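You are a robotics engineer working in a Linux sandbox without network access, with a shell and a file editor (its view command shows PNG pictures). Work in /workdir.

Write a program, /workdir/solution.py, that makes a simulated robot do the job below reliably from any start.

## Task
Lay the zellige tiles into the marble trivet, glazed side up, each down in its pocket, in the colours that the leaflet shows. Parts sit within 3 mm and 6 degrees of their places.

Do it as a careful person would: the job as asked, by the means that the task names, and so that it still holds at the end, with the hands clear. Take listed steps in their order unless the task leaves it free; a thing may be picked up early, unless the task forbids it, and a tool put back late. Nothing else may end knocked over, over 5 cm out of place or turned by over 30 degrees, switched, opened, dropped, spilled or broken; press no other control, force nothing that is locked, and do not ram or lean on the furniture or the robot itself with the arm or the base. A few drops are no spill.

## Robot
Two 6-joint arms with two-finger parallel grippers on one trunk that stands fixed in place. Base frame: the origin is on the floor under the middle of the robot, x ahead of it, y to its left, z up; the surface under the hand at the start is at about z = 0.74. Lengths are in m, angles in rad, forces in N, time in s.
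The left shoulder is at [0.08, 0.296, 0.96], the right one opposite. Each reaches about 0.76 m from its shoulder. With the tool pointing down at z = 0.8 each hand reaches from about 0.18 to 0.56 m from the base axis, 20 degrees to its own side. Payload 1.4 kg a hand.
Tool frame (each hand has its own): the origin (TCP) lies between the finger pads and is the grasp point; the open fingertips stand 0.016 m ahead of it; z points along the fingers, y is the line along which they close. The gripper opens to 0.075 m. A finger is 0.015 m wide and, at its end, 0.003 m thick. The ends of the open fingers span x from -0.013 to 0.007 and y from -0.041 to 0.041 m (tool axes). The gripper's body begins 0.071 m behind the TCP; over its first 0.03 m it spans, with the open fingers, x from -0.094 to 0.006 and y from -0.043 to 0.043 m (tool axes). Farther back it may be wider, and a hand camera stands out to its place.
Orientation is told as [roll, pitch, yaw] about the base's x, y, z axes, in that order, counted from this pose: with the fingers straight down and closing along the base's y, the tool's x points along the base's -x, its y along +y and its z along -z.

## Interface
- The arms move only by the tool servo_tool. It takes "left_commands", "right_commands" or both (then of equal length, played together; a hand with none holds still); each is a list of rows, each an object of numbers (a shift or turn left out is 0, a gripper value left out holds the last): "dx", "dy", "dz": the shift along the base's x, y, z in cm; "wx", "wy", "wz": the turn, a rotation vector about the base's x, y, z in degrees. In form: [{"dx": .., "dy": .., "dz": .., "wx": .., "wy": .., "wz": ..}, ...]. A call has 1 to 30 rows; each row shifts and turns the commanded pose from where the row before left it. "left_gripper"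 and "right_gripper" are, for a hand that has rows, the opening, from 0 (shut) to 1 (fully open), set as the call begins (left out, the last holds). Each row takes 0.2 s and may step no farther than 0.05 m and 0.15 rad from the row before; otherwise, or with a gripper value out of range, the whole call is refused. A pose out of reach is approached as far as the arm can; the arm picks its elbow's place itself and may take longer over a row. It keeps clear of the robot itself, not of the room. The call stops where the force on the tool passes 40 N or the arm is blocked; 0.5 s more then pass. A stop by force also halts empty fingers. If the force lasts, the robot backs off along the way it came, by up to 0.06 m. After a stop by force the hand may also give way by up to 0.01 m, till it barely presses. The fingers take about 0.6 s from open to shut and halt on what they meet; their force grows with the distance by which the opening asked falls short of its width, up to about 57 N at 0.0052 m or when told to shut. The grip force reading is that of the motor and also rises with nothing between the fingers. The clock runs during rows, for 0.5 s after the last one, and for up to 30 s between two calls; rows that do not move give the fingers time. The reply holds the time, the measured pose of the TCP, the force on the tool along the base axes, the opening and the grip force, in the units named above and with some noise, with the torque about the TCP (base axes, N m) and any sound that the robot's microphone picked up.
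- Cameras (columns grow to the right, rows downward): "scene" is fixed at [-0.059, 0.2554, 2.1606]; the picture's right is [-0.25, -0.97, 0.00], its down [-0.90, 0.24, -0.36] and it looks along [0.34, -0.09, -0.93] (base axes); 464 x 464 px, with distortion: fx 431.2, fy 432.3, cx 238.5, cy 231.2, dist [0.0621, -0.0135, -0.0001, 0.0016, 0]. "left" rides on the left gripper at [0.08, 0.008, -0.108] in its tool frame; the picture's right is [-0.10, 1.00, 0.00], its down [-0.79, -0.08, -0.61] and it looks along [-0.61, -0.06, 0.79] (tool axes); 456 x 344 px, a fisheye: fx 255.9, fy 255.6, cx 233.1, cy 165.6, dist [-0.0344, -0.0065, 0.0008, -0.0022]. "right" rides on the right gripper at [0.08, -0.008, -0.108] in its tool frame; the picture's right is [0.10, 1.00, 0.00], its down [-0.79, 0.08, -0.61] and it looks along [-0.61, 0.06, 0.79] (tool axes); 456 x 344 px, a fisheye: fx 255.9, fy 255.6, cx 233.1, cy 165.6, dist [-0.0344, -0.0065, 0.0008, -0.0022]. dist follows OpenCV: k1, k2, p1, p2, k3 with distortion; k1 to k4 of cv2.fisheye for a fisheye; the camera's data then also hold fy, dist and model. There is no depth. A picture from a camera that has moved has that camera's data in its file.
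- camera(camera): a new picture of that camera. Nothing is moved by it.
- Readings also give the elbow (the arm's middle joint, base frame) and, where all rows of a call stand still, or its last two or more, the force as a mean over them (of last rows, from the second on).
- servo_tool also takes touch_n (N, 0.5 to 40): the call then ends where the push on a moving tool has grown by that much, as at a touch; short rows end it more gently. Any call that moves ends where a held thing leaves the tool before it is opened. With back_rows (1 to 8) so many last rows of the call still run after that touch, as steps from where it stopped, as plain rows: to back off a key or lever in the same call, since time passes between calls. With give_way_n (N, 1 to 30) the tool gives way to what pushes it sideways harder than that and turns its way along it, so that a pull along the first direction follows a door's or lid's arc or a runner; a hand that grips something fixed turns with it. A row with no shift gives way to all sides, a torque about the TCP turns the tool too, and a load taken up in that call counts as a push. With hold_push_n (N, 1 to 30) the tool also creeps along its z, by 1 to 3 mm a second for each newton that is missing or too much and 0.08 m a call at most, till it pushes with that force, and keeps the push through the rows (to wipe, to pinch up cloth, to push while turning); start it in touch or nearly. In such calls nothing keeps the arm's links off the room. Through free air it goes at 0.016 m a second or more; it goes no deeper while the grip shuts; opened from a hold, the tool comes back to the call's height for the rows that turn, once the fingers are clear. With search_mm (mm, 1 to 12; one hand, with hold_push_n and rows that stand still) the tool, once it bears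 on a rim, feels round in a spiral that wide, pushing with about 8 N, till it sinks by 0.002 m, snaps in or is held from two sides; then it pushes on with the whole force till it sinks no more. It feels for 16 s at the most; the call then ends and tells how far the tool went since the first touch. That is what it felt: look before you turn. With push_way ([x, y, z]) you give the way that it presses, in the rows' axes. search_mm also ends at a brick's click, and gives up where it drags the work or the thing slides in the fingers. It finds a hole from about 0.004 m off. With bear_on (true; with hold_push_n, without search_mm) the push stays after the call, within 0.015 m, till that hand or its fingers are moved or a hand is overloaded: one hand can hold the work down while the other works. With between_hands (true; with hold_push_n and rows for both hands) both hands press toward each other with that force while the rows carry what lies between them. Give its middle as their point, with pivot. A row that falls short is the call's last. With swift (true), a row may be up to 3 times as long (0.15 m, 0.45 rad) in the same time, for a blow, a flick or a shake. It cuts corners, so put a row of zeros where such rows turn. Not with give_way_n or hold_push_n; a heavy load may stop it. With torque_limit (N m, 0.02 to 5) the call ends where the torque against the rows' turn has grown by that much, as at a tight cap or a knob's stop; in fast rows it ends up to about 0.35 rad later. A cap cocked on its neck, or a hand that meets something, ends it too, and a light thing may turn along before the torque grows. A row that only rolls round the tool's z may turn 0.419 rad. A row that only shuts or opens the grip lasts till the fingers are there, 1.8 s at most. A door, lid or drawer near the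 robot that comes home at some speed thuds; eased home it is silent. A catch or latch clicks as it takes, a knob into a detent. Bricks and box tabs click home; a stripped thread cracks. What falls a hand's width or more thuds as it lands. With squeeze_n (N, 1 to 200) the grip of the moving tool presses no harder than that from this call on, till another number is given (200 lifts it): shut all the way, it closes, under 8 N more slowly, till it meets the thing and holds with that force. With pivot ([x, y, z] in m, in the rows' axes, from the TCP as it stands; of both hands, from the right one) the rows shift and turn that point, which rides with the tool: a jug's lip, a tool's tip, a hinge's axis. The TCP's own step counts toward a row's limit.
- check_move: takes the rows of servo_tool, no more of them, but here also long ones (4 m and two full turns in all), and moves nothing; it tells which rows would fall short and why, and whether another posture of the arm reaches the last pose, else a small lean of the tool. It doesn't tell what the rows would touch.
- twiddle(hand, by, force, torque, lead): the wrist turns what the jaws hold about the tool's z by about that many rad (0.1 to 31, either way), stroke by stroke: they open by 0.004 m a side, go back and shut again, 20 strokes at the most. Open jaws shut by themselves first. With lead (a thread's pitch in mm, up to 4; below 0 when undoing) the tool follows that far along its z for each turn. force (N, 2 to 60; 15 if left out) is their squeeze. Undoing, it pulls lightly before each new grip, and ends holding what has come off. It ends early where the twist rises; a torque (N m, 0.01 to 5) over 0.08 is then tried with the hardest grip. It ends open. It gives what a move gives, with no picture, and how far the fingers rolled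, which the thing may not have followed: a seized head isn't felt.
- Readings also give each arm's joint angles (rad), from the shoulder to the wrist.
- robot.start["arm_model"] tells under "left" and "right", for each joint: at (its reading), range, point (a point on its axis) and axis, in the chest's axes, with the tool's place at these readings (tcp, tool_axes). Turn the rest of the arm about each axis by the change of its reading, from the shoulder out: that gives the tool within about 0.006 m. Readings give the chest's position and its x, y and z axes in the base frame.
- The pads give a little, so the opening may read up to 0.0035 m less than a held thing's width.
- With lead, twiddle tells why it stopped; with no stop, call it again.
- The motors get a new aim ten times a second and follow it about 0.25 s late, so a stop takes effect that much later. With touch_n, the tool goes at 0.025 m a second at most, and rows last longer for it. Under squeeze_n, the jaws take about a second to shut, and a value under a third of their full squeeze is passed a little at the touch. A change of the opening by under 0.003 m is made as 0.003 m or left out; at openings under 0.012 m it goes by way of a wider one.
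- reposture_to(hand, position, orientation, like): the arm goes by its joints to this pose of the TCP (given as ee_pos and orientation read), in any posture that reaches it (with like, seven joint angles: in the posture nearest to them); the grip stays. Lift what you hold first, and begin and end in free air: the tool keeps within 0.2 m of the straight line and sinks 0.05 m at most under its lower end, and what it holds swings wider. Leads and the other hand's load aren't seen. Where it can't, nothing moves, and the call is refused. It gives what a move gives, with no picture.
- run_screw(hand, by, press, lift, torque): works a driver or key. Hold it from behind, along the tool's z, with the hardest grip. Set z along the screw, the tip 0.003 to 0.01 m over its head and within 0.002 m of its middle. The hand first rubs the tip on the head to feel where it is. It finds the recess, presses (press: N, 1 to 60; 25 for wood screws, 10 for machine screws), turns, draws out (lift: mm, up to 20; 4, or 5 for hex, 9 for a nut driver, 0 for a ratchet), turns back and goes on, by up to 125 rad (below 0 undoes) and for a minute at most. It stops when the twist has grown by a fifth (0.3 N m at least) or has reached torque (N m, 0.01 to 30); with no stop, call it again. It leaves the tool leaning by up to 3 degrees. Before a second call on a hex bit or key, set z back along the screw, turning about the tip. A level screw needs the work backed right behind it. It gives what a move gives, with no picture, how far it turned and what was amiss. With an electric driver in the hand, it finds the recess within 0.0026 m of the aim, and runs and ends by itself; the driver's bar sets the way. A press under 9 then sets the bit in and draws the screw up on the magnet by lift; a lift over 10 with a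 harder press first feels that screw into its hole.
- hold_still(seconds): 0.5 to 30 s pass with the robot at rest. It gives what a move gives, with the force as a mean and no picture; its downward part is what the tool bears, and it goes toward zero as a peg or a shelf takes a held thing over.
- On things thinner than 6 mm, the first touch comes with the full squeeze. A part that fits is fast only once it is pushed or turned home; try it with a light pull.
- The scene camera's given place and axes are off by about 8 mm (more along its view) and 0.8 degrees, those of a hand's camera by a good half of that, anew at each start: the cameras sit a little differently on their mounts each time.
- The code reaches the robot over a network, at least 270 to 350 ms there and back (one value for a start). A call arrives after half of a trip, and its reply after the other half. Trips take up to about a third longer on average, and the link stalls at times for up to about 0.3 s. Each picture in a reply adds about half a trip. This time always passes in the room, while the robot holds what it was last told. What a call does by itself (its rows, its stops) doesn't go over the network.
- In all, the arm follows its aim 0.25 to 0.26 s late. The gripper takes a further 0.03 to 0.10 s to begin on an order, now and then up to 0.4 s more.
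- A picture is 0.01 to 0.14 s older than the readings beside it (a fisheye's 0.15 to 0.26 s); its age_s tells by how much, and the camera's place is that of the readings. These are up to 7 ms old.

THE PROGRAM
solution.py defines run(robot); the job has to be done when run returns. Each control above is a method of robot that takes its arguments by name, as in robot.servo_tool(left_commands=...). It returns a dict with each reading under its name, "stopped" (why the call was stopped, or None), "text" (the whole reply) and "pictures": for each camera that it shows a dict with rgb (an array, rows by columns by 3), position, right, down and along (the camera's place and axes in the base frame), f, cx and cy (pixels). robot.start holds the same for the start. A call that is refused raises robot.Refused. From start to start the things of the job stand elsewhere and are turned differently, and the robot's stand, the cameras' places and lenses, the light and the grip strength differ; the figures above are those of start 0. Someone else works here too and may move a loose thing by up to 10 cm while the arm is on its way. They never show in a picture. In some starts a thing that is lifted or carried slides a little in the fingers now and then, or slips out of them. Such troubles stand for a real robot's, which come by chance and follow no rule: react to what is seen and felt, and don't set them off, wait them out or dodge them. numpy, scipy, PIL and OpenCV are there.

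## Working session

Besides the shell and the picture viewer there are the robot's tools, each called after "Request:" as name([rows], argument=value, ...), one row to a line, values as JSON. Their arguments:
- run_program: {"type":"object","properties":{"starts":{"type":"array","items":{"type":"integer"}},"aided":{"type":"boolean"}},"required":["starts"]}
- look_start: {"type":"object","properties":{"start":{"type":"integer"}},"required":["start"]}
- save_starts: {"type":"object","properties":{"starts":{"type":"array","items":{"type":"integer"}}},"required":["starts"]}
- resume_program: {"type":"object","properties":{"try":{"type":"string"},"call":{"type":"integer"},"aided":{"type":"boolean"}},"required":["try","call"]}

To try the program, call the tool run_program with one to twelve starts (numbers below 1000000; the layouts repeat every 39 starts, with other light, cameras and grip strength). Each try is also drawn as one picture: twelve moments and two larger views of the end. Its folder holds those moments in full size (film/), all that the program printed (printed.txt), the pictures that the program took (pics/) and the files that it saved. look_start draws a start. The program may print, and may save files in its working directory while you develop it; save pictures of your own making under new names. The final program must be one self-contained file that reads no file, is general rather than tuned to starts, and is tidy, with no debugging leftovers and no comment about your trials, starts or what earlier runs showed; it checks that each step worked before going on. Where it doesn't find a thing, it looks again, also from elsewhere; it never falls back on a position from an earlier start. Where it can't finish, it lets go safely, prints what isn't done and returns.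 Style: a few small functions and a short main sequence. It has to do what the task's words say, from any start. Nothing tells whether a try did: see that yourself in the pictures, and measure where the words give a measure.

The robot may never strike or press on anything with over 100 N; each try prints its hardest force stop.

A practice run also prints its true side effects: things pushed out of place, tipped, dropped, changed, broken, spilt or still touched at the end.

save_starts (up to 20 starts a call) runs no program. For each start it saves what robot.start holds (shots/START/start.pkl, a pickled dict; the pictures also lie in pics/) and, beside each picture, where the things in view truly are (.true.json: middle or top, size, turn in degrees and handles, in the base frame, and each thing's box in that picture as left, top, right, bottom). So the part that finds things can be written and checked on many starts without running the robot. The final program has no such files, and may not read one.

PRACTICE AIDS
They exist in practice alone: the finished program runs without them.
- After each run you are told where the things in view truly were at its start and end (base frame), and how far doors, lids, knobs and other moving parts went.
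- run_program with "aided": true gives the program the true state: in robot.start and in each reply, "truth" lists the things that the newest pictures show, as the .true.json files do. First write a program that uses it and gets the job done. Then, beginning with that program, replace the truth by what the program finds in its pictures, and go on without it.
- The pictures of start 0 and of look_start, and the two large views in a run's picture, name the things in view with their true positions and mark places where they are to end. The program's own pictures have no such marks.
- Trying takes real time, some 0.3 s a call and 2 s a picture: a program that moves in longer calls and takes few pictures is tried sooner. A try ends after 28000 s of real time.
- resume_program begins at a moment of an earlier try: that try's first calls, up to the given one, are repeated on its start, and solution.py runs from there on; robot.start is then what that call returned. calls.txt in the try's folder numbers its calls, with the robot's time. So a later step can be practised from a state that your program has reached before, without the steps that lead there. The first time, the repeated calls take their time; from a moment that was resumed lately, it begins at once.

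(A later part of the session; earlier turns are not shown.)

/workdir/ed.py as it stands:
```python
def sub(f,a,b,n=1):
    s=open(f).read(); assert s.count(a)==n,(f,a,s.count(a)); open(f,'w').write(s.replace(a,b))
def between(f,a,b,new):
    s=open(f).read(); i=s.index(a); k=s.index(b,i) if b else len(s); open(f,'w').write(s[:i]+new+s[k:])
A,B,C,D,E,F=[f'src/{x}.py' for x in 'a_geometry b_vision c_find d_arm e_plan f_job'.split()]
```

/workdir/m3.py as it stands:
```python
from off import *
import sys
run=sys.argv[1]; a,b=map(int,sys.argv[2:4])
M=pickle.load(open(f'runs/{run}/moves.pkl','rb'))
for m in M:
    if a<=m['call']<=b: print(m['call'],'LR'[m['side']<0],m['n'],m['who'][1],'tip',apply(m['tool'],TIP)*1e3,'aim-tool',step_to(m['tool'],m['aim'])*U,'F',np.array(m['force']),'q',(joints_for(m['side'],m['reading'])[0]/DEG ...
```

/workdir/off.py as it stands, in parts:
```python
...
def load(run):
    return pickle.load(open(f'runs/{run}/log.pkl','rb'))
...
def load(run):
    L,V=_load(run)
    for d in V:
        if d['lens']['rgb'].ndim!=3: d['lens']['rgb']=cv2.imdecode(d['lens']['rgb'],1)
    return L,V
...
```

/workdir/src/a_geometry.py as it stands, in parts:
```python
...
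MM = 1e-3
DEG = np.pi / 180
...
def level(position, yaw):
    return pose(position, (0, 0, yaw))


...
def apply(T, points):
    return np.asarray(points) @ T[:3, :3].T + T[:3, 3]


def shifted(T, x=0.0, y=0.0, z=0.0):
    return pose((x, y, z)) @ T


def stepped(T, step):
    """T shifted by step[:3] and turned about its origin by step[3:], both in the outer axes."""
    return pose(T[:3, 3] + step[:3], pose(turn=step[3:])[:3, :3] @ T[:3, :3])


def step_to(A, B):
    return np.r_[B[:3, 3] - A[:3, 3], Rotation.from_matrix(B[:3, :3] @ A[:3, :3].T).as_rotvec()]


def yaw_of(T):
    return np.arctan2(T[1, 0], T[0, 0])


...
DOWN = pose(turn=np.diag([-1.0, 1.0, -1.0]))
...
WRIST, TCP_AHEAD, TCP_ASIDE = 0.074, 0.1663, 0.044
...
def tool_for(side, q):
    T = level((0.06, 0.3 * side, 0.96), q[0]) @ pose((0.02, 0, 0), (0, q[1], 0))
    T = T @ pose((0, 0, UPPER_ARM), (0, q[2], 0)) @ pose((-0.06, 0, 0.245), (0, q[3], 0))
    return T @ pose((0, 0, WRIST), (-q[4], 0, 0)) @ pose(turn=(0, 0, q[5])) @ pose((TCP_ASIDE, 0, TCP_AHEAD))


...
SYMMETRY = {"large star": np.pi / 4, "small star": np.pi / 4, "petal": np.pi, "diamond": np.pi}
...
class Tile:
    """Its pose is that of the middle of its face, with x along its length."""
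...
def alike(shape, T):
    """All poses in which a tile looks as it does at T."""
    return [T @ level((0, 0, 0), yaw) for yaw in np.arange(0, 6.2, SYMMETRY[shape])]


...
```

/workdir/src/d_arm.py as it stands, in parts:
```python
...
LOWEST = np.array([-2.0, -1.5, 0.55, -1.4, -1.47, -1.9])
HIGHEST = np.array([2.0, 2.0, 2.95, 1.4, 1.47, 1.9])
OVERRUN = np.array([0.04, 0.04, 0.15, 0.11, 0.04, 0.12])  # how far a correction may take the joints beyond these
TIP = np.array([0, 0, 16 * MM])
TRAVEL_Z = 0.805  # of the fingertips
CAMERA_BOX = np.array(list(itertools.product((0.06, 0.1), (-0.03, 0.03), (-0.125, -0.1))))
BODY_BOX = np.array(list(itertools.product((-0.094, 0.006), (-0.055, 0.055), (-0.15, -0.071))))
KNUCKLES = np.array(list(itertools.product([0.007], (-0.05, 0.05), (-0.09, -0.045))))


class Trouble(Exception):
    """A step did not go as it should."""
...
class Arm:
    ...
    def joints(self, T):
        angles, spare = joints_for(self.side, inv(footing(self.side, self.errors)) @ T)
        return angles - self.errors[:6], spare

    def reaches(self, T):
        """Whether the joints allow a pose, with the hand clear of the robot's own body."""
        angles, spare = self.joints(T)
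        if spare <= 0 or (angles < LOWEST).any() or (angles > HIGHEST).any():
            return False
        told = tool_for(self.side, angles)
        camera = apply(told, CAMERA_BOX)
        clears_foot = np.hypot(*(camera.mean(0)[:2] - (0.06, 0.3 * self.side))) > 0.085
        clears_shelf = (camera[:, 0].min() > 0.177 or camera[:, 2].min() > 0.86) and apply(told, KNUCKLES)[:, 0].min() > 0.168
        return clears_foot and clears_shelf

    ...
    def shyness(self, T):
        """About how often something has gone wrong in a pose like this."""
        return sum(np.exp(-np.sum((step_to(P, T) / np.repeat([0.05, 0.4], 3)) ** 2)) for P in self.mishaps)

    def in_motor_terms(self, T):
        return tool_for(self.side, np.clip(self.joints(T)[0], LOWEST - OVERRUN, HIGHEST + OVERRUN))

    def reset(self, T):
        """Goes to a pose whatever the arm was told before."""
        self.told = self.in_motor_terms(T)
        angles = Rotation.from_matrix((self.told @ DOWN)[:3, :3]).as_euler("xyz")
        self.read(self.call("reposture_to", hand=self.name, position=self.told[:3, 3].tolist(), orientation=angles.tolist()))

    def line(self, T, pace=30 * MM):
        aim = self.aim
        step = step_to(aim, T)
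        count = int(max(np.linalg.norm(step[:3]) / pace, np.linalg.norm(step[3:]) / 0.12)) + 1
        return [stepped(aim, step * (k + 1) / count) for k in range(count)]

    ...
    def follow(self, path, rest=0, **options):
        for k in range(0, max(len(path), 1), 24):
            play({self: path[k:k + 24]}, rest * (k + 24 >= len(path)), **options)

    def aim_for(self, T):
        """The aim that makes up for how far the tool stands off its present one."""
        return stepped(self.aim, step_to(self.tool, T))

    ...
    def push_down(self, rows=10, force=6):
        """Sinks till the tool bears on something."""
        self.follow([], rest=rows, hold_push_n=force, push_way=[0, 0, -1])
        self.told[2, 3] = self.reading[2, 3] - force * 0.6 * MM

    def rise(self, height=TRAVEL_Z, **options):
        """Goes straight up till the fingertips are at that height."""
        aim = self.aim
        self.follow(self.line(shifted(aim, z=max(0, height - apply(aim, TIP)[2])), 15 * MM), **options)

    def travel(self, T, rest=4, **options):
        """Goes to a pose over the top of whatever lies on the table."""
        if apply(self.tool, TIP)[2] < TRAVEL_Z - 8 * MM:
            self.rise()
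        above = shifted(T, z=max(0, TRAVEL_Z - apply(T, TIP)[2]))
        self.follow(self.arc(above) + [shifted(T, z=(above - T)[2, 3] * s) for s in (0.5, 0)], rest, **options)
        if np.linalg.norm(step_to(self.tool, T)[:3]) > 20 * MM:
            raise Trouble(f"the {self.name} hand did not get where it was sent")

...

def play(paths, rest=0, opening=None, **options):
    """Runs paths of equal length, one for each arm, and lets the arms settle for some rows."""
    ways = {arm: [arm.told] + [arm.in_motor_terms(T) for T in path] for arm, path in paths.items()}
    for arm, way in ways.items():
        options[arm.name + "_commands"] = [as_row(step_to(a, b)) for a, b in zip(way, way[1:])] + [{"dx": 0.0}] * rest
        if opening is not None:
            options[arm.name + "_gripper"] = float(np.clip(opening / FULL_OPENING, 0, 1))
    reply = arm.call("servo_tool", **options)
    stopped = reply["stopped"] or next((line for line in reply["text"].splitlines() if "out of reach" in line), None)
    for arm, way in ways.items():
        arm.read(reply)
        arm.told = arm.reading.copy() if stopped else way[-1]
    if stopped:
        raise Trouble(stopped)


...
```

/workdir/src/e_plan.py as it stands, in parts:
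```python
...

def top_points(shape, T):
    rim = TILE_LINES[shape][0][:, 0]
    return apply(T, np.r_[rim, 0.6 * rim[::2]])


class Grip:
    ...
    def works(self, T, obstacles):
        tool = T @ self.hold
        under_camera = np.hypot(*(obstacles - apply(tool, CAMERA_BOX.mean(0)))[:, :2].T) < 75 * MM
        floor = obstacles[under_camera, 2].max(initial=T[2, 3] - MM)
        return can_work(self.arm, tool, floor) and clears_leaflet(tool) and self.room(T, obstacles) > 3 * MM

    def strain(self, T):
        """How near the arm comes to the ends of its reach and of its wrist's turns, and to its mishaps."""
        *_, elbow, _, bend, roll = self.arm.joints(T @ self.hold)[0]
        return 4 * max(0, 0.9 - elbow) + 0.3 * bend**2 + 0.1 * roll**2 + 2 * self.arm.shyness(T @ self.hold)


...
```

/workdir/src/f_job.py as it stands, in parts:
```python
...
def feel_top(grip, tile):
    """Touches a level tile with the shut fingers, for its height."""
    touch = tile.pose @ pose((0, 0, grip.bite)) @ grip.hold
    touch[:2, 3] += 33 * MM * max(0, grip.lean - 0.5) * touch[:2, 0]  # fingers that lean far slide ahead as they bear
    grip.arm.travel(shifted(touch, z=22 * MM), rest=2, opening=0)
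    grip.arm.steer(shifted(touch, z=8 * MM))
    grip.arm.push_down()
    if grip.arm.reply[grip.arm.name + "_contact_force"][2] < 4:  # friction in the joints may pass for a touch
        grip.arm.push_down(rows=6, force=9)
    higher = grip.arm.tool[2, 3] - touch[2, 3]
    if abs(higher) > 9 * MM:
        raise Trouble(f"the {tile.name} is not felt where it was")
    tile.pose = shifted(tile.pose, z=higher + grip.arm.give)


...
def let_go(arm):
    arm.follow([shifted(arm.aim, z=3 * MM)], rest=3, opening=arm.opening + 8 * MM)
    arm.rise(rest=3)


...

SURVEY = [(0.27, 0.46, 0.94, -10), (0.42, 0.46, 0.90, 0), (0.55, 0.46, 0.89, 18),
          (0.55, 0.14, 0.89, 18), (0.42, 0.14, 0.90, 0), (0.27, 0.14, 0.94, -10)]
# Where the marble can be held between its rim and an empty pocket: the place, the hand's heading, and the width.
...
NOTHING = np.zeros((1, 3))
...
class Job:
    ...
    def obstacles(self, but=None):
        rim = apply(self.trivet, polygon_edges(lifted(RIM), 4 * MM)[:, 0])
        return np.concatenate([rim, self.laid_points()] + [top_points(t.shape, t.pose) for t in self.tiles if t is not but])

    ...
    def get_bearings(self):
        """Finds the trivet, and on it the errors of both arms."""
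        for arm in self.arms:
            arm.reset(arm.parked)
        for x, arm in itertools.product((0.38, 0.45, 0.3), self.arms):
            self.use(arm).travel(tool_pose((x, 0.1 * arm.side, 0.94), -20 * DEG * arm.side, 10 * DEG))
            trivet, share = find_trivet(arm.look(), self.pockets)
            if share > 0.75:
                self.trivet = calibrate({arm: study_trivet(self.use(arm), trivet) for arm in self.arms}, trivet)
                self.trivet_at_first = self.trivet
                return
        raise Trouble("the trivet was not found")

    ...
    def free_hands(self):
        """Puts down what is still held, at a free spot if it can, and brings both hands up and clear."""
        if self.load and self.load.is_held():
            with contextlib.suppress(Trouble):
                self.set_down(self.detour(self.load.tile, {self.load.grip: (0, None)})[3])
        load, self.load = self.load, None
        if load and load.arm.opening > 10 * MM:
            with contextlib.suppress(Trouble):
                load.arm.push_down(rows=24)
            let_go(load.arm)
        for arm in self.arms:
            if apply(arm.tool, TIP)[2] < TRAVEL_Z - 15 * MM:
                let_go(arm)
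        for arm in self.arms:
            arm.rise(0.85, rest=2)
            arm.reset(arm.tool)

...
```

View /workdir/v/a.png

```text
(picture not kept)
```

```bash
cd /workdir && cat lib.py && cat > q1.py <<'E'
from off import *
from plan4 import R
job=Job(R)
job.trivet=level((.466,-.027,.76),102*DEG)
job.arms[0].errors=np.r_[np.array([-1.5,0.5,0.2,-1.8,0.9,-5.1])*DEG,np.array([-1.8,4.9,1])*MM,0.1*DEG,-.8*DEG]
t=Tile('diamond','yellow',level((.2275,.2894,.7607),140*DEG)); job.tiles=[t]
for g in job.grips['diamond']:
    for Pp in alike('diamond',t.pose):
        tool=Pp@g.hold; a,sp=g.arm.joints(tool)
        if g.arm.side>0 and abs(a[5])<2 and abs(g.lean)<25*DEG:
            told=tool_for(1,a); cam=apply(told,CAMERA_BOX)
            print(f'lean {g.lean/DEG:.0f} yaw {yaw_of(tool@DOWN)/DEG:.0f}',a/DEG,g.works(Pp,job.obstacles(t)),f'cost {g.cost+g.strain(Pp):.2f}','cam',cam.mean(0)*1e3,f'{np.hypot(*(cam.mean(0)[:2]-(.06,.3)))*1e3:.0f} minx {cam[:,0].min()*1e3:.0f} minz {cam[:,2].min()*1e3:.0f} kn {apply(told,KNUCKLES)[:,0].min()*1e3:.0f}')
E
python3 q1.py
```

```text
import glob as _g, os as _o
exec(''.join(open(f).read() for f in sorted(_g.glob(_o.path.dirname(_o.path.abspath(__file__))+'/src/*.py'))))
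np.set_printoptions(precision=3,suppress=True,linewidth=170)
lean 0 yaw -8 [ -4.3  12.3 148.1  21.5  -1.1   7.1] True cost 0.07 cam [148.6 307.8 883.3] 89 minx 123 minz 869 kn 208
lean 0 yaw 108 [ 11.1   2.1 160.8  19.1  -0.9 -93.1] True cost 0.33 cam [242.6 208.9 881.4] 204 minx 208 minz 868 kn 174
lean 0 yaw -72 [-16.    8.4 153.3  20.2  -1.2  59.8] True cost 0.17 cam [210.3 367.2 879.5] 165 minx 176 minz 866 kn 177
lean 10 yaw -8 [ -3.9   2.9 157.8  11.3  -1.5   7.4] False cost 0.00 cam [128.2 309.9 868.2] 69 minx 101 minz 853 kn 192
lean 10 yaw 108 [   0.4    2.5  157.8   24.9    8.4 -104.1] True cost 0.34 cam [248.4 190.1 866.4] 218 minx 213 minz 849 kn 177
lean 10 yaw -72 [ -7.6   2.5 157.8  17.  -10.   67.8] False cost 0.15 cam [203.3 385.4 864.3] 167 minx 169 minz 848 kn 173
lean 20 yaw -8 [ -3.4  -6.1 167.4   0.6  -2.    7.7] False cost 0.22 cam [111.  311.7 849.5] 52 minx 83 minz 831 kn 176
lean 20 yaw -72 [  2.3  -0.5 160.8  15.5 -20.1  77. ] False cost 0.43 cam [197.3 400.5 845.9] 170 minx 163 minz 827 kn 168
lean -10 yaw -8 [ -4.5  21.4 138.3  32.1  -0.8   6.9] True cost 0.73 cam [171.4 305.3 896.8] 112 minx 144 minz 879 kn 218
lean -10 yaw 108 [ 22.    5.1 161.6  15.6 -10.7 -82.2] True cost 0.95 cam [236.  230.2 895. ] 189 minx 202 minz 878 kn 170
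lean -10 yaw -72 [-22.7  15.5 147.5  25.6   6.1  52.8] True cost 0.82 cam [218.3 346.5 893.2] 165 minx 183 minz 876 kn 181
lean -20 yaw -8 [ -4.7  30.7 128.6  42.5  -0.5   6.6] True cost 2.75 cam [196.1 302.6 905.9] 136 minx 168 minz 885 kn 228
lean -20 yaw 108 [ 31.9  12.  160.3  14.1 -20.1 -71.5] False cost 2.94 cam [228.9 253.3 904.3] 175 minx 194 minz 885 kn 165
lean -20 yaw -72 [-27.8  23.7 140.8  32.1  12.1  46.3] True cost 2.82 cam [226.8 323.9 902.7] 169 minx 192 minz 882 kn 184
```

```bash
cd /workdir && python3 - <<'E'
from off import *
import glob
# poses that were reached near the body, to see how near is fine
ok=[]
for f in sorted(glob.glob('runs/0[23]*/moves.pkl')):
    for m in pickle.load(open(f,'rb')):
        if 'body' in m['text']: continue
        T=m['reading']; cam=apply(T,CAMERA_BOX); d=np.hypot(*(cam.mean(0)[:2]-(.06,.3*m['side'])))
        if d<.125: ok.append((round(d*1e3),round(cam.mean(0)[2]*1e3),f.split('/')[1],m['who'][1:3]))
seen=set()
for o in sorted(ok):
    k=(o[0]//3,o[1]//15)
    if k not in seen: seen.add(k); print(o)
E
python3 m3.py 033_start44 225 256 | cut -c1-200; sed -n '/call 22[0-9] left/,/TROUBLE/p' runs/033_start44/trace.txt | grep -v '^    trivet' | head -50 | cut -c1-200
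```

```text
(101, 891, '030_start15', ['travel', 'study'])
(103, 890, '030_start9', ['travel', 'study'])
(105, 891, '033_start47', ['travel', 'study'])
(111, 889, '030_start15', ['travel', 'study'])
(111, 929, '027_start37', ['travel', 'study'])
(112, 930, '030_start15', ['rise', 'free_hands'])
(114, 888, '033_start43', ['travel', 'study'])
(115, 911, '033_start52', ['travel', 'study'])
(117, 892, '027_start37', ['travel', 'study'])
(120, 930, '033_start41', ['travel', 'feel_top'])
(121, 886, '033_start52', ['travel', 'study'])
(121, 905, '033_start44', ['travel', 'study'])
(122, 918, '028_start33', ['travel', 'study'])
(123, 889, '031_start9', ['travel', 'study'])
(123, 906, '033_start41', ['travel', 'feel_top'])
(123, 919, '027_start33', ['travel', 'study'])
(123, 932, '033_start41', ['travel', 'study'])
(124, 883, '033_start41', ['push_down', 'feel_top'])
225 L 4 rise tip [311.6  32.5 811.3] aim-tool [-1.8  2.4 -6.2  0.4  0.3  0.3] F [ 0.5  1.3 -2.6] q [-47.2  13.2 131.1   4.8   0.8  -2.3] dq [-0.   0.7  0.7 -0.9  0.2 -0.3] low 857
226 L 24 travel tip [479.8 -32.2 821.8] aim-tool [-2.9  0.1 -8.7  0.   0.7 -0.9] F [-5.   3.8  0.4] q [-36.9  45.   77.7  28.   -8.   14.1] dq [ 0.   0.7  0.7 -0.7 -0.8  0.6] low 869
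227 L 8 travel tip [556.2 -24.7 801.5] aim-tool [-1.  -0.6 -9.2 -0.5 -0.1 -0.7] F [-0.3  0.1  0.6] q [-31.2  64.3  46.1  42.2 -12.2  21.4] dq [ 0.  -0.1  2.4 -2.6 -0.6  0.5] low 850
228 L 7 approach tip [553.7 -24.  778.7] aim-tool [ 0.4 -2.1 -8.7 -0.6 -0.2 -0.3] F [-1.6 -0.3  1.7] q [-31.1  64.7  50.6  37.3 -12.9  22.3] dq [-0.   0.5  1.2 -2.2 -0.5  0.1] low 827
230 L 7 approach tip [554.4 -25.6 778.9] aim-tool [-0.1 -1.8 -9.3 -0.9  0.3  0.1] F [-1.  -0.6  0.8] q [-31.   62.1  56.6  31.4 -13.4  22.1] dq [ 0.1  0.7  0.7 -1.8 -0.8 -0.5] low 821
232 L 0 push_down tip [552.9 -25.9 774.6] aim-tool [ 1.3 -1.6 -5.  -0.5 -0.1  0.2] F [-4.4  3.6  7. ] q [-30.9  62.3  57.2  30.7 -14.   22. ] dq [ 0.   0.5  0.1 -1.1 -0.2 -0.4] low 817
234 L 3 rise tip [556.8 -28.3 798.4] aim-tool [-2.5  0.6  6.7  0.   0.4  0.1] F [-0.4  0.3 -2.6] q [-30.9  61.1  54.3  34.1 -14.1  21.9] dq [-0.  -0.9  0.1  1.  -0.1 -0.2] low 838
235 L 3 travel tip [552.5 -23.2 795.1] aim-tool [ 0.8  0.2 -1.6  0.  -0.2  0.3] F [-0.4 -0.6  0.9] q [-30.8  61.7  53.1  36.7 -13.5  22. ] dq [ 0.   0.1  0.2 -0.5  0.2 -0.2] low 840
236 L 7 approach tip [552.8 -22.8 779.8] aim-tool [ 1.3  0.2 -0.8 -0.2 -0.3  0.3] F [-1.6  0.8  1.6] q [-30.9  62.9  54.3  34.4 -13.2  21.9] dq [ 0.1 -0.   0.4 -0.7  0.2 -0.2] low 826
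238 L 7 approach tip [551.5 -21.9 779.4] aim-tool [ 1.  -1.9 -0.9 -0.2 -0.3  0.3] F [0.3 0.4 1.1] q [-31.1  63.8  52.3  36.6 -12.6  21.9] dq [-0.1  0.2 -0.2 -0.4  0.2 -0.4] low 828
240 L 7 approach tip [549.7 -24.6 778.9] aim-tool [ 1.6 -2.1 -1.1 -0.2 -0.5  0.4] F [ 0.2 -0.3  1.1] q [-31.6  66.3  46.8  41.4 -12.   22. ] dq [-0.2  0.8  1.  -2.4  0.3 -0.5] low 832
242 L 0 push_down tip [549.  -23.9 772.9] aim-tool [ 2.2 -2.8  4.9 -0.3 -0.5  0.3] F [ 2.3  0.1 10. ] q [-31.6  66.4  47.9  40.1 -11.9  21.9] dq [-0.2  0.7 -0.2 -1.1  0.3 -0.4] low 826
244 L 3 rise tip [552.7 -26.3 801.1] aim-tool [-1.3 -0.4  3.9  0.3  0.3  0.4] F [ 0.7 -0.5 -1.7] q [-31.5  65.   44.4  44.1 -12.   21.9] dq [-0.2 -0.  -1.   1.3  0.3 -0.4] low 852
245 L 4 travel tip [555.  -26.5 797.3] aim-tool [ 0.  -1.1 -2.9  0.3 -0.2  0.1] F [-0.1  0.3  1. ] q [-31.4  68.6  37.9  48.3 -12.   21.9] dq [-0.2  0.4 -0.1 -0.3  0.4 -0.1] low 851
246 L 7 approach tip [554.6 -26.  780.9] aim-tool [ 0.4 -2.5 -2.5  0.  -0.2  0.1] F [0.2 0.1 1.1] q [-31.6  69.3  40.1  45.6 -11.5  21.9] dq [-0.2  0.5 -0.5 -0.3  0.3 -0.2] low 836
248 L 7 approach tip [550.8 -26.6 776.7] aim-tool [ 1.2 -3.7 -2.7 -0.2 -0.1  0.1] F [-0.5  0.3  1. ] q [-32.   69.4  40.7  45.5 -10.9  21.9] dq [-0.2  1.  -1.4  0.   0.  -0.4] low 834
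250 L 7 approach tip [551.1 -28.2 775.7] aim-tool [ 1.1 -3.1 -2.6 -0.1 -0.2  0.3] F [1.5 0.7 1.5] q [-32.2  73.3  32.7  51.  -10.7  21.9] dq [-0.2  1.3 -0.6 -0.9  0.2 -0.5] low 836
252 L 0 push_down tip [551.  -27.5 772.4] aim-tool [ 1.2 -3.8  0.7 -0.1 -0.2  0.3] F [-1.8  2.9  9.6] q [-32.2  73.1  33.9  50.1 -10.7  21.9] dq [-0.3  1.5 -1.8  0.   0.2 -0.5] low 833
254 L 3 rise tip [552.2 -28.1 797. ] aim-tool [-5.1  0.3 -0.9  0.7  1.1  0.3] F [-0.2 -0.6  0. ] q [-32.1  74.6  25.2  57.3 -10.7  22. ] dq [-0.3  1.1 -2.2  2.4  0.2 -0.5] low 858
255 L 5 travel tip [537.6 -16.4 767.5] aim-tool [-17.4  11.7 -23.6   3.6   3.8   0. ] F [-3.3  1.8 25.7] q [-31.8  81.   17.8  63.9 -11.1  22. ] dq [-0.3 -0.2  5.2  0.2  1.   0.1] low 839
256 L 5 rise tip [535.1 -14.5 771.2] aim-tool [-50.3  32.6  -7.6   8.6  11.8   0.7] F [ 2.7 -3.4  2.5] q [-31.8  76.8  25.4  60.5 -11.2  22.7] dq [-0.2  1.9 -2.5 15.1  1.2 -0.6] low 842
```

```bash
cd /workdir && grep -v '^       \|^    trivet' runs/033_start44/trace.txt | grep -B32 -m1 TROUBLE | cut -c1-200; python3 m3.py 033_start44 212 225 | cut -c1-200;  grep -v '^       \|^    trivet' runs/033_start40/trace.txt | grep -B48 -m1 TROUBLE | grep -v 'see v' | cut -c1-200; grep -v '^       \|^    trivet' runs/033_start52/trace.txt | grep -B20 'not lie in' | cut -c1-200
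```

```text
t=481 call 190 left lean 0 w30 blue petal [261.6 307.2 756.9] y-37 t0
   felt 0.2 F 7.5
    locate v63 0.86 [-2.   3.5 -0.   0.   0.  -0.8] 
    locate v64 0.87 [-0.2  0.2 -0.   0.   0.   0.3] 
   lined 2 el2.49 [ 1.2 -3.2  1.2  0.7] [-0.7 -0.6  1.2 -0.1]
   width 29.3 held [-0.6  0.   0.3]
    -> table [310.   31.3 757. ] y-45 t0
    see v65 0.85 [ 0.2 -0.3  0.3  0.5  0.5  0. ] 
t=536 call 212 left lean 31 w30 blue petal [309.2  32.5 756.2] y-45 t0
   felt 4.0 F -2.1
    locate v66 0.64 [-3.7  4.5 -0.1  0.   0.   1.1] 
    locate v67 0.67 [ 1.1  0.8  0.  -0.  -0.  -1.5] 
   lined 2 el2.34 [ 2.3 -3.1  0.6 -1. ] [-0.8 -0.6 -0.7  1.3]
   width 28.8 held [1.7 0.  0.4]
    -> blue petal at 202.5 degrees [552.4 -21.4 769.5] y-55 t0
    see v68 0.75 [ 0.2  0.1 -0.   1.8  1.2 -0. ] 
    see v69 0.70 [ 0.1  0.   0.   0.1  0.  -0. ] 
   lined 2 el0.99 [ 0.1  1.   0.8 -0.4] [ 0.5  0.1  0.7 -0.5]
    see v70 0.52 [ 0.  -0.   0.1 -0.9 -0.6 -0. ] 
   insert False [ 0.3  0.9  8.6 -1.  -0.7 -0.5] sunk False give 0.5 raised -1.3 bite 1.9 F [-4.4  3.6  7. ] w28.8
    see v71 0.76 [ 0.4  0.2  0.1 -1.3 -0.9 -0. ] 
    see v72 0.84 [ 0.2  0.   0.2 -1.3 -0.9 -0. ] 
    see v73 0.82 [-0.1 -0.  -0.  -0.7 -0.5  0. ] 
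   lined 3 el0.82 [ 1.5  1.5  0.3 -0. ] [0.9 3.2 0.5 0.1] [-0.5  0.3 -0.1 -0.2]
    see v74 0.60 [-0.6  1.5 -3.1  0.2  0.2 -0. ] 
   insert False [-1.5  2.6  2.6 -0.4 -0.1 -0.1] sunk False give 0.5 raised 0.6 bite 1.1 F [ 2.3  0.1 10. ] w28.8
    see v75 0.57 [ 1.1 -1.6  3.6 -0.8 -0.5  0. ] 
    see v76 0.64 [ 0.1 -0.2  0.4 -1.3 -0.9  0. ] 
    see v77 0.74 [-0.1 -0.1  0.  -1.1 -0.7 -0. ] 
   lined 3 el0.57 [3.  1.9 4.3 0.1] [-0.4  1.2  0.7 -0.1] [-0.1 -0.3 -0.8 -0.1]
    see v78 0.47 [-0.3  1.  -1.9 -0.  -0.  -0. ] 
   insert False [ 0.1  1.2  7.1 -1.2 -0.7 -0.1] sunk False give 0.5 raised 0.5 bite 3.5 F [-1.8  2.9  9.6] w28.8
!! TROUBLE the left hand did not get where it was sent call 255
212 L 4 rise tip [309.3  33.8 802.8] aim-tool [-0.4  0.1  2.2 -0.1 -0.2  0.2] F [ 0.1  0.1 -2. ] q [-46.7  37.3  92.1  50.7  -0.7  -1. ] dq [-0.  -0.4  0.1  0.1  0.1 -0.3] low 917
213 L 16 travel tip [310.4  30.7 783.1] aim-tool [ 0.4  0.1 -1.4 -0.5 -0.3  0.3] F [1.  0.2 2.1] q [-47.6  18.7 131.5   0.2   0.7  -1.4] dq [ 0.1  0.1  0.6 -1.2  0.  -0.2] low 832
214 L 3 steer tip [310.8  30.7 767.3] aim-tool [ 0.5  0.2 -0.9 -0.5 -0.2  0.4] F [-0.7  0.9  2.1] q [-47.6  21.5 133.   -4.6   0.7  -1.5] dq [ 0.1  1.7  0.9 -3.1 -0.  -0.4] low 815
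215 L 0 push_down tip [310.7  30.4 761.2] aim-tool [ 0.7  0.4  5.2 -0.4  0.   0.4] F [0.  0.5 2.2] q [-47.7  22.6 133.5  -6.5   0.8  -1.5] dq [ 0.2  0.6  0.4 -1.2 -0.1 -0.3] low 808
216 L 0 push_down tip [311.8  29.3 763.4] aim-tool [-0.3  1.5 -5.7 -0.1  0.3  0.3] F [ 0.2  0.4 -2.1] q [-47.7  22.3 133.5  -6.5   0.9  -1.6] dq [ 0.2  0.9  0.4 -1.2 -0.2 -0.2] low 810
217 L 2 rise tip [313.4  27.2 787.9] aim-tool [-1.9  3.5 -7.6  0.6  0.8  0.5] F [ 1.  -0.5 -2. ] q [-47.6  17.8 132.4  -1.7   0.7  -1.5] dq [ 0.2  1.1  0.4 -0.6 -0.  -0.3] low 832
218 L 0 pick tip [311.3  28.9 787.6] aim-tool [ 0.2  2.  -7.4 -0.   0.2  0.3] F [-0.3  0.4 -1.6] q [-47.7  17.7 132.2  -0.6   0.9  -1.7] dq [ 0.3  1.2  0.6 -1.7 -0.2 -0.1] low 834
219 L 7 approach tip [310.2  31.3 770.2] aim-tool [ 1.7  0.6 -7.9 -0.4 -0.1  0.2] F [ 0.6 -0.8  2.1] q [-47.6  21.  132.4  -2.9   0.7  -1.7] dq [ 0.4  1.5  0.6 -2.5 -0.2 -0. ] low 819
221 L 7 approach tip [308.3  34.7 769. ] aim-tool [ 1.3  0.3 -7.3 -0.3 -0.3  0.5] F [0.  0.9 1.4] q [-47.4  20.5 133.9  -4.3   0.8  -2.4] dq [ 0.1  1.4  0.7 -2.5  0.2 -0.3] low 817
223 L 4 sink tip [309.6  33.9 756.9] aim-tool [ 0.   1.1 -8.4 -0.2 -0.2  0.5] F [0.1 0.1 2.4] q [-47.4  23.1 134.3  -7.4   0.8  -2.3] dq [ 0.   1.6  0.8 -2.6  0.2 -0.4] low 805
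224 L 0 pick tip [309.8  34.1 756.4] aim-tool [-0.2  1.  -7.9 -0.2 -0.2  0.5] F [-2.2  1.9  3.9] q [-47.3  23.2 134.2  -7.4   0.8  -2.3] dq [-0.   1.4  0.8 -2.6  0.3 -0.4] low 804
225 L 4 rise tip [311.6  32.5 811.3] aim-tool [-1.8  2.4 -6.2  0.4  0.3  0.3] F [ 0.5  1.3 -2.6] q [-47.2  13.2 131.1   4.8   0.8  -2.3] dq [-0.   0.7  0.7 -0.9  0.2 -0.3] low 857
  study v163 black diamond 0.82 [334.8 331.6 756.6] y85 t0 
  study v164 black diamond 0.83 [ 592.8 -292.3  765.9] y93 t0 
  study v165 black diamond 0.87 [ 456.9 -323.2  759.6] y44 t26 
t=1357 call 583 right lean 20 w29 black diamond [ 456.9 -323.2  759.6] y44 t26
    locate v166 0.70 [-15.9   0.8  -3.5   0.   -0.    2.1] 
    locate v167 0.64 [ 2.8  0.2 -0.8 -0.  -0.  -1.7] 
    locate v168 0.66 [0.5 1.1 0.4 0.  0.  1.1] 
   lined 3 el2.54 [15.2 -0.2  3.1 -2. ] [-3.1 -2.7  1.2  1. ] [-0.3 -0.4 -0.4  0.4]
   width 29.4 held [11.6 -0.  -3. ]
    -> black diamond at 135 degrees [473.4  -2.7 769.5] y57 t0
   lined 4 el1.27 [2.6 0.4 5.3 0.2] [-1.   1.3 -0.8  0. ] [-0.4  1.8  0.8  0. ] [-0.9  0.1 -0.8 -0.1]
   insert False [-1.1  0.9  9.5 -0.6  1.4 -0.2] sunk False give -0.7 raised -2.0 bite 3.3 F [-0.7  0.3  9.6] w29.4
   lined 3 el1.33 [4.1 2.3 9.  0.2] [-3.8 -1.8 -6.9  0.2] [-0.3  0.6  0.1  0.1]
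   insert False [ 0.3  1.   6.6 -0.1 -0.2  0.1] sunk False give -0.7 raised -1.7 bite 3.3 F [-1.4 -0.8  7.2] w29.4
   lined 3 el1.34 [ 1.1 -0.2  1.7  0.2] [0.3 1.1 1.1 0.2] [-0.7  0.7 -0.3  0.1]
   insert False [-2.   0.4  6.1 -0.2  0.3  0.2] sunk False give -0.7 raised -1.0 bite 3.9 F [-0.6  0.2  6.8] w29.4
   lined 3 el1.34 [3.9 2.1 9.7 0.1] [-3.2 -1.9 -4.8  0.1] [-0.1  0.7 -1.1  0.2]
   insert False [-0.3  0.6  7.4 -0.2  0.4  0.2] sunk False give -0.7 raised -1.3 bite 3.2 F [-2.9 -1.9  8.2] w29.0
   lined 4 el1.36 [3.7 2.  9.6 0.2] [-2.9 -0.6 -5.7  0.3] [-1.2  1.4 -0.   0.1] [-0.   0.1 -0.3 -0.1]
   insert False [-0.4  0.   6.8 -0.1  0.2 -0.1] sunk False give -0.7 raised -1.1 bite 3.1 F [-4.2 -2.6  8.9] w29.0
   lined 3 el1.36 [4.5 2.1 8.8 0.2] [-2.5 -1.9 -5.   0.2] [-0.8  0.4 -0.4  0.2]
   insert False [-1.2  0.6  6.4 -0.2  0.3  0.1] sunk False give -0.7 raised -0.7 bite 3.3 F [-2.4 -2.  10.6] w29.0
!! TROUBLE the black diamond at 135 degrees does not go down into its pocket call 659
   insert True [-0.  -0.2  0.9  0.1  0.6  0.1] sunk True give 1.3 raised 0.0 bite 9.2 F [ 1.6 -0.5  9.2] w27.9
    offset_in v244 0.70 [-0.3 -0.1  0.  -0.   0.  -1.3] 
t=1802 call 769 right lean 10 w29 black diamond [ 538.2 -348.   767. ] y93 t0
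   felt -1.0 F 8.2
    locate v245 0.94 [-9.3  1.5 -0.  -0.   0.  -0.6] 
    locate v246 0.90 [ 0.6  0.3 -0.  -0.  -0.   0.1] 
   lined 2 el1.27 [ 8.5 -1.1  4.9  0.7] [-0.4 -0.8  0.   0.6]
   width 27.9 held [-1.   0.  -0.2]
    -> black diamond at 135 degrees [456.4 -54.9 769.5] y56 t0
    see v247 0.70 [-5.8 -2.4 -6.4 -0.   0.1 -0. ] 
    see v248 0.48 [-2.8 -1.2 -2.8 -0.1  0.2 -0. ] 
    see v249 0.41 [ 3.1  1.3  2.9  0.  -0.1 -0. ] 
    see v250 0.54 [-2.6 -1.2 -2.6  0.3 -0.7 -0. ] 
    see v251 0.41 [ 3.1  1.3  2.8  0.1 -0.2 -0. ] 
    see v252 0.50 [-4.9 -2.5 -4.9  0.  -0.1 -0. ] 
    see v253 0.34 [-2.7 -1.3 -2.4 -0.   0.  -0. ] 
   lined 7 el1.16 [-4.9 -1.9 -1.9 -0. ] [-2.6 -0.7 -3.7 -0.1] [ 1.9  1.7  3.  -0.2] [-3.1 -1.  -3.3 -0.2] [ 3.2  0.5  2.9 -0.3] [-3.1 -3.1 -4.5 -0.2] [ 0.  -1.2 -0.3 -0.2]
    see v254 0.49 [ 0.7  0.3  0.6 -0.   0.1  0. ] 
   insert True [ 0.6 -1.1 -1.4 -0.1  0.4 -0.1] sunk True give -1.8 raised 0.0 bite -3.2 F [-1.2 -0.1  8.6] w27.9
    offset_in v255 0.61 [0.  3.1 0.  0.  0.  2.4] 
!! TROUBLE the black diamond at 135 degrees does not lie in its pocket call 804
```

```bash
cd /workdir && cat t3.py | head -40; grep -c 'insert False' runs/033*/trace.txt; grep -c 'insert True' runs/033*/trace.txt
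```

```text
import re,glob,collections,numpy as np
rows=[]
for f in sorted(glob.glob('runs/02[6-9]*/trace.txt')+glob.glob('runs/03*/trace.txt')):
    cur=None
    for l in open(f):
        m=re.match(r't=\d+ call (\d+) (\w+) lean (-?\d+) w(\d+) (\w+) ([a-z ]+) \[',l)
        if m: cur=dict(run=f.split('/')[1],call=int(m[1]),arm=m[2],lean=int(m[3]),w=int(m[4]),shape=m[6],ins=[]); rows.append(cur)
        elif cur is None: continue
        elif l.startswith('   felt'): cur['felt']=float(l.split()[1]); cur['F']=float(l.split()[3])
        elif l.startswith('   lined') and 'el' not in cur: cur['el']=float(l.split()[2][2:])
        elif l.startswith('    see') and 'see' not in cur: cur['see']=[float(x) for x in re.search(r'\[(.*?)\]',l)[1].split()]
        elif l.startswith('   insert'):
            cur['ins'].append('True' in l.split()[1]); 
            m=re.search(r'raised (\S+) bite (\S+)',l)
            if m and 'bite' not in cur: cur['bite']=float(m[2])-float(m[1])+7*np.sin(np.radians(abs(cur['lean'])))
rows=[r for r in rows if 'see' in r and r['ins']]
for s in ('petal','diamond','large star','small star'):
    z=np.array([r['see'][2] for r in rows if r['shape']==s]); b=np.array([r['bite'] for r in rows if r['shape']==s and 'bite' in r]); print(s,len(z),np.percentile(z,[0,5,25,50,75,95,100]).round(1),'bite',np.percentile(b,[0,5,25,50,75,95,100]).round(1))
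for r in rows:
    if abs(r['see'][2])>2.5 or len(r['ins'])>2: print(r['run'],r['call'],r['arm'],r['lean'],r['shape'],'el',r.get('el'),'felt',r.get('felt'),r.get('F'),'see',r['see'][:3],'bite',round(r.get('bite',0),1),''.join('01'[i] for i in r['ins']))
print(collections.Counter(len(r['ins']) for r in rows))
R=[r for r in rows if 'bite' in r and 'felt' in r]
for lo,hi in ((0,.8),(.8,.95),(.95,1.1),(1.1,1.3),(1.3,1.6),(1.6,2),(2,3)):
    for a,b in ((-30,15),(15,29),(29,50)):
        z=np.array([r['bite'] for r in R if lo<=r['el']<hi and a<r['lean']<b])
        if len(z): print((lo,hi),(a,b),len(z),z.mean().round(1),z.std().round(1),z.max().round(1),end=' | ')
    print()
print([(r['run'][2:],r['arm'][0],r['el'],r['lean'],r['felt'],r['F'],round(r['bite'],1)) for r in R if r['el']<1.0])
runs/033_start40/trace.txt:8
runs/033_start41/trace.txt:9
runs/033_start43/trace.txt:2
runs/033_start44/trace.txt:7
runs/033_start47/trace.txt:0
runs/033_start51/trace.txt:2
runs/033_start52/trace.txt:9
runs/033_start57/trace.txt:2
runs/033_start40/trace.txt:19
runs/033_start41/trace.txt:19
runs/033_start43/trace.txt:6
runs/033_start44/trace.txt:20
runs/033_start47/trace.txt:12
runs/033_start51/trace.txt:19
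runs/033_start52/trace.txt:20
runs/033_start57/trace.txt:19
```

```bash
cd /workdir && python3 - <<'E'
from off import *
import glob
B=np.array(list(itertools.product((-0.094,0.006),(-0.043,0.043),(-0.071,))))
rows=[]
for f in sorted(glob.glob('runs/0[23]*/moves.pkl')):
    for m in pickle.load(open(f,'rb')):
        T=m['reading']; p=apply(T,B); k=p[:,0].argmin()
        if p[k,0]<.185 and p[k,2]<.93: rows.append((round(p[k,0]*1e3),round(p[k,2]*1e3),round(p[k,1]*1e3),k,'body' in m['text'],f.split('/')[1],m['who'][1],round(m['w']*1e3)))
seen=set()
for o in sorted(rows):
    k=(o[0]//6,o[1]//8,o[4],o[3]//2)
    if k not in seen: seen.add(k); print(o)
E
```

```text
(125, 893, 360, np.int64(1), True, '028_start33', 'travel', 0)
(138, 888, 86, np.int64(1), True, '033_start44', 'travel', 0)
(138, 897, 86, np.int64(1), False, '033_start44', 'travel', 0)
(139, 889, 88, np.int64(1), False, '033_start44', 'let_go', 8)
(139, 904, 87, np.int64(1), False, '033_start44', 'rise', 8)
(147, 868, 54, np.int64(0), False, '032_start32', 'travel', 0)
(148, 861, 54, np.int64(0), True, '032_start32', 'steer', 0)
(148, 895, 54, np.int64(0), False, '032_start32', 'travel', 0)
(150, 861, 52, np.int64(0), False, '032_start32', 'let_go', 8)
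(161, 917, 390, np.int64(1), False, '028_start33', 'travel', 0)
(162, 908, 521, np.int64(1), True, '030_start38', 'travel', 0)
(164, 857, -69, np.int64(2), True, '023_start10', 'push_down', 0)
(165, 855, -73, np.int64(2), True, '023_start10', 'approach', 42)
(165, 858, -69, np.int64(2), False, '023_start10', 'let_go', 8)
(166, 841, -72, np.int64(2), False, '023_start10', 'steer', 0)
(166, 849, -73, np.int64(2), False, '023_start10', 'pick', 42)
(166, 879, -70, np.int64(2), False, '023_start10', 'rise', 8)
(167, 827, -75, np.int64(2), False, '023_start10', 'pick', 42)
(167, 833, -75, np.int64(2), False, '023_start10', 'push_down', 0)
(168, 827, -75, np.int64(2), False, '023_start10', 'pick', 29)
(168, 924, -70, np.int64(2), False, '023_start10', 'rise', 8)
(169, 891, -77, np.int64(2), False, '023_start10', 'rise', 29)
(174, 861, -101, np.int64(2), False, '023_start10', 'pick', 42)
(175, 836, -99, np.int64(2), False, '023_start10', 'let_go', 37)
(175, 845, -101, np.int64(2), False, '023_start10', 'push_down', 0)
(175, 853, -102, np.int64(2), False, '023_start10', 'steer', 0)
(175, 870, -100, np.int64(2), False, '023_start10', 'travel', 29)
(176, 889, -98, np.int64(2), False, '023_start10', 'rise', 29)
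(179, 875, -142, np.int64(3), False, '023_start10', 'travel', 75)
(180, 859, 299, np.int64(2), False, '028_start33', 'approach', 41)
(180, 869, 470, np.int64(3), False, '030_start38', 'travel', 0)
(180, 880, 298, np.int64(2), False, '028_start33', 'travel', 75)
(180, 928, 428, np.int64(1), False, '030_start38', 'travel', 75)
(182, 835, 473, np.int64(3), False, '030_start38', 'sink', 62)
(182, 844, 473, np.int64(3), False, '030_start38', 'push_down', 0)
(182, 853, 473, np.int64(3), False, '030_start38', 'approach', 62)
```

```bash
cd /workdir && cp -r src old/src_v8b && python3 - <<'E'
from ed import *
sub(D,'''KNUCKLES = np.array(list(itertools.product([0.007], (-0.05, 0.05), (-0.09, -0.045))))
''','''KNUCKLES = np.array([(x, y * s, z) for x, y, z in ((0.007, 0.05, -0.09), (0.007, 0.05, -0.045), (-0.085, 0.04, -0.071))
                     for s in (1, -1)])
''')
sub(D,"(0.06, 0.3 * self.side))) > 0.085","(0.06, 0.3 * self.side))) > 0.1")
sub(D,'''    def in_motor_terms(self, T):
        return tool_for(self.side, np.clip(self.joints(T)[0], LOWEST - OVERRUN, HIGHEST + OVERRUN))
''','''    def overstretch(self, T):
        return max(0, LOWEST[2] - OVERRUN[2] - self.joints(T)[0][2])

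    def in_motor_terms(self, T):
        angles = self.joints(T)[0] + self.overstretch(T) * np.array([0, -0.5, 1, -0.5, 0, 0])
        return tool_for(self.side, np.clip(angles, LOWEST - OVERRUN, HIGHEST + OVERRUN))
''')
sub(D,'''    def travel(self, T, rest=4, **options):
        """Goes to a pose over the top of whatever lies on the table."""
''','''    def retreat(self):
        """Goes up and toward the middle of its reach, also from where the way straight up is barred."""
        with contextlib.suppress(Trouble):
            self.rise()
        way = (0.4, 0.3 * self.side) - self.tool[:2, 3]
        goal = shifted(self.tool, *way / max(1, np.hypot(*way) / 0.06), max(0, 0.85 - apply(self.tool, TIP)[2]))
        with contextlib.suppress(Trouble):
            self.follow(self.line(self.aim_for(goal), 15 * MM), rest=2)
        self.reset(goal)

    def travel(self, T, rest=4, **options):
        """Goes to a pose over the top of whatever lies on the table."""
        if self.overstretch(T):
            raise Trouble(f"the {self.name} hand does not reach that far")
''')
sub(D,'''def play(paths, rest=0, opening=None, **options):
    """Runs paths of equal length, one for each arm, and lets the arms settle for some rows."""
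    ways = {arm: [arm.told] + [arm.in_motor_terms(T) for T in path] for arm, path in paths.items()}
''','''def one_row(start, end):
    """As far as a row gets from one pose toward another."""
    step = step_to(start, end)
    return stepped(start, step / max(1, np.linalg.norm(step[:3]) / 0.049, np.linalg.norm(step[3:]) / 0.148))


def play(paths, rest=0, opening=None, **options):
    """Runs paths of equal length, one for each arm, and lets the arms settle for some rows."""
    ways = {arm: list(itertools.accumulate(map(arm.in_motor_terms, path), one_row, initial=arm.told))
            for arm, path in paths.items()}
''')
sub(F,'''        for arm in self.arms:
            if apply(arm.tool, TIP)[2] < TRAVEL_Z - 15 * MM:
                let_go(arm)
        for arm in self.arms:
            arm.rise(0.85, rest=2)
            arm.reset(arm.tool)
''','''        for arm in self.arms:
            if apply(arm.tool, TIP)[2] < TRAVEL_Z - 15 * MM or load and load.arm is arm:
                with contextlib.suppress(Trouble):
                    let_go(arm)
        for arm in self.arms:
            arm.retreat()
''')
sub(F,'''                load.arm.push_down(rows=24)
            let_go(load.arm)
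''','''                load.arm.push_down(rows=24)
''')
sub(F,'''(0.55, 0.46, 0.89, 18),
          (0.55, 0.14, 0.89, 18)''','''(0.53, 0.46, 0.895, 20),
          (0.54, 0.14, 0.89, 20)''')
sub(F,'''    grip.arm.push_down()
    if grip.arm.reply[grip.arm.name + "_contact_force"][2] < 4:  # friction in the joints may pass for a touch
        grip.arm.push_down(rows=6, force=9)
    higher = grip.arm.tool[2, 3] - touch[2, 3]
''','''    grip.arm.push_down()
    height = grip.arm.tool[2, 3]
    if grip.arm.reply[grip.arm.name + "_contact_force"][2] < 4:  # friction in the joints may pass for a touch
        grip.arm.push_down(rows=6, force=9)
    higher = min(height, grip.arm.tool[2, 3]) - touch[2, 3]
''')
sub(E,'''def top_points(shape, T):''','''def nears_shelf(tool):
    """Close behind the rearmost tiles at the right, a shelf begins at the height of the wrist."""
    ahead, left, _ = apply(tool, (-TCP_ASIDE, 0, -TCP_AHEAD)) - tool[:3, 3]
    return tool[0, 3] > 0.5 and tool[1, 3] < -0.3 and ahead > -15 * MM and left < 40 * MM


def top_points(shape, T):''')
sub(E,'''        """How near the arm comes to the ends of its reach and of its wrist's turns, and to its mishaps."""
        *_, elbow, _, bend, roll = self.arm.joints(T @ self.hold)[0]
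        return 4 * max(0, 0.9 - elbow) + 0.3 * bend**2 + 0.1 * roll**2 + 2 * self.arm.shyness(T @ self.hold)
''','''        """How near the arm comes to the ends of its reach and of its wrist's turns, to the shelf and to its mishaps."""
        tool = T @ self.hold
        *_, elbow, _, bend, roll = self.arm.joints(tool)[0]
        return 4 * max(0, 0.9 - elbow) + 0.3 * bend**2 + 0.1 * roll**2 + 3 * nears_shelf(tool) + 2.5 * self.arm.shyness(tool)
''')
E
cat > q2.py <<'E'
from off import *
from plan4 import R
from multiprocessing import Pool
job=Job(R); job.trivet=level((.51,.03,.76),102*DEG)
def f(a):
    shape,x,y=a; n=0; ys=np.arange(0,SYMMETRY[shape]-.01,SYMMETRY[shape]/(9 if 'star' not in shape else 3))
    for yaw in ys:
        T=level((x,y,.757),yaw)
        n+=any(g.works(Pp,NOTHING) for g in job.grips[shape] for Pp in alike(shape,T))
    return round(9*n/len(ys))
if __name__=='__main__':
  with Pool(4) as p:
    for shape in ('petal','diamond','large star'):
        print(shape)
        for x in (.19,.2,.21,.225,.24,.26): print(x,''.join(map(str,p.map(f,[(shape,x,y) for y in np.arange(0,.6,.025)]))))
E
nproc; time python3 q2.py; mv src src_new; cp -r old/src_v8b src; python3 q2.py; rm -r src; mv src_new src
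```

```text
2
petal
0.19 999999999996469999999999
0.2 999999999999999999999999
0.21 999999999999999999999999
0.225 999999999999999999999999
0.24 999999999999999999999999
0.26 999999999999999999999999
diamond
0.19 777777777774347777777777
0.2 999999999999999999999999
0.21 999999999999999999999999
0.225 999999999999999999999999
0.24 999999999999999999999999
0.26 999999999999999999999999
large star
0.19 999999999996069999999999
0.2 999999999999999999999999
0.21 999999999999999999999999
0.225 999999999999999999999999
0.24 999999999999999999999999
0.26 999999999999999999999999
petal
0.19 999999999999999999999999
0.2 999999999999999999999999
0.21 999999999999999999999999
0.225 999999999999999999999999
0.24 999999999999999999999999
0.26 999999999999999999999999
diamond
0.19 999999987777777778888888
0.2 999999999999999999999999
0.21 999999999999999999999999
0.225 999999999999999999999999
0.24 999999999999999999999999
0.26 999999999999999999999999
large star
0.19 999999999999999999999999
0.2 999999999999999999999999
0.21 999999999999999999999999
0.225 999999999999999999999999
0.24 999999999999999999999999
0.26 999999999999999999999999
real	0m3.002s
user	0m5.573s
sys	0m0.073s
```

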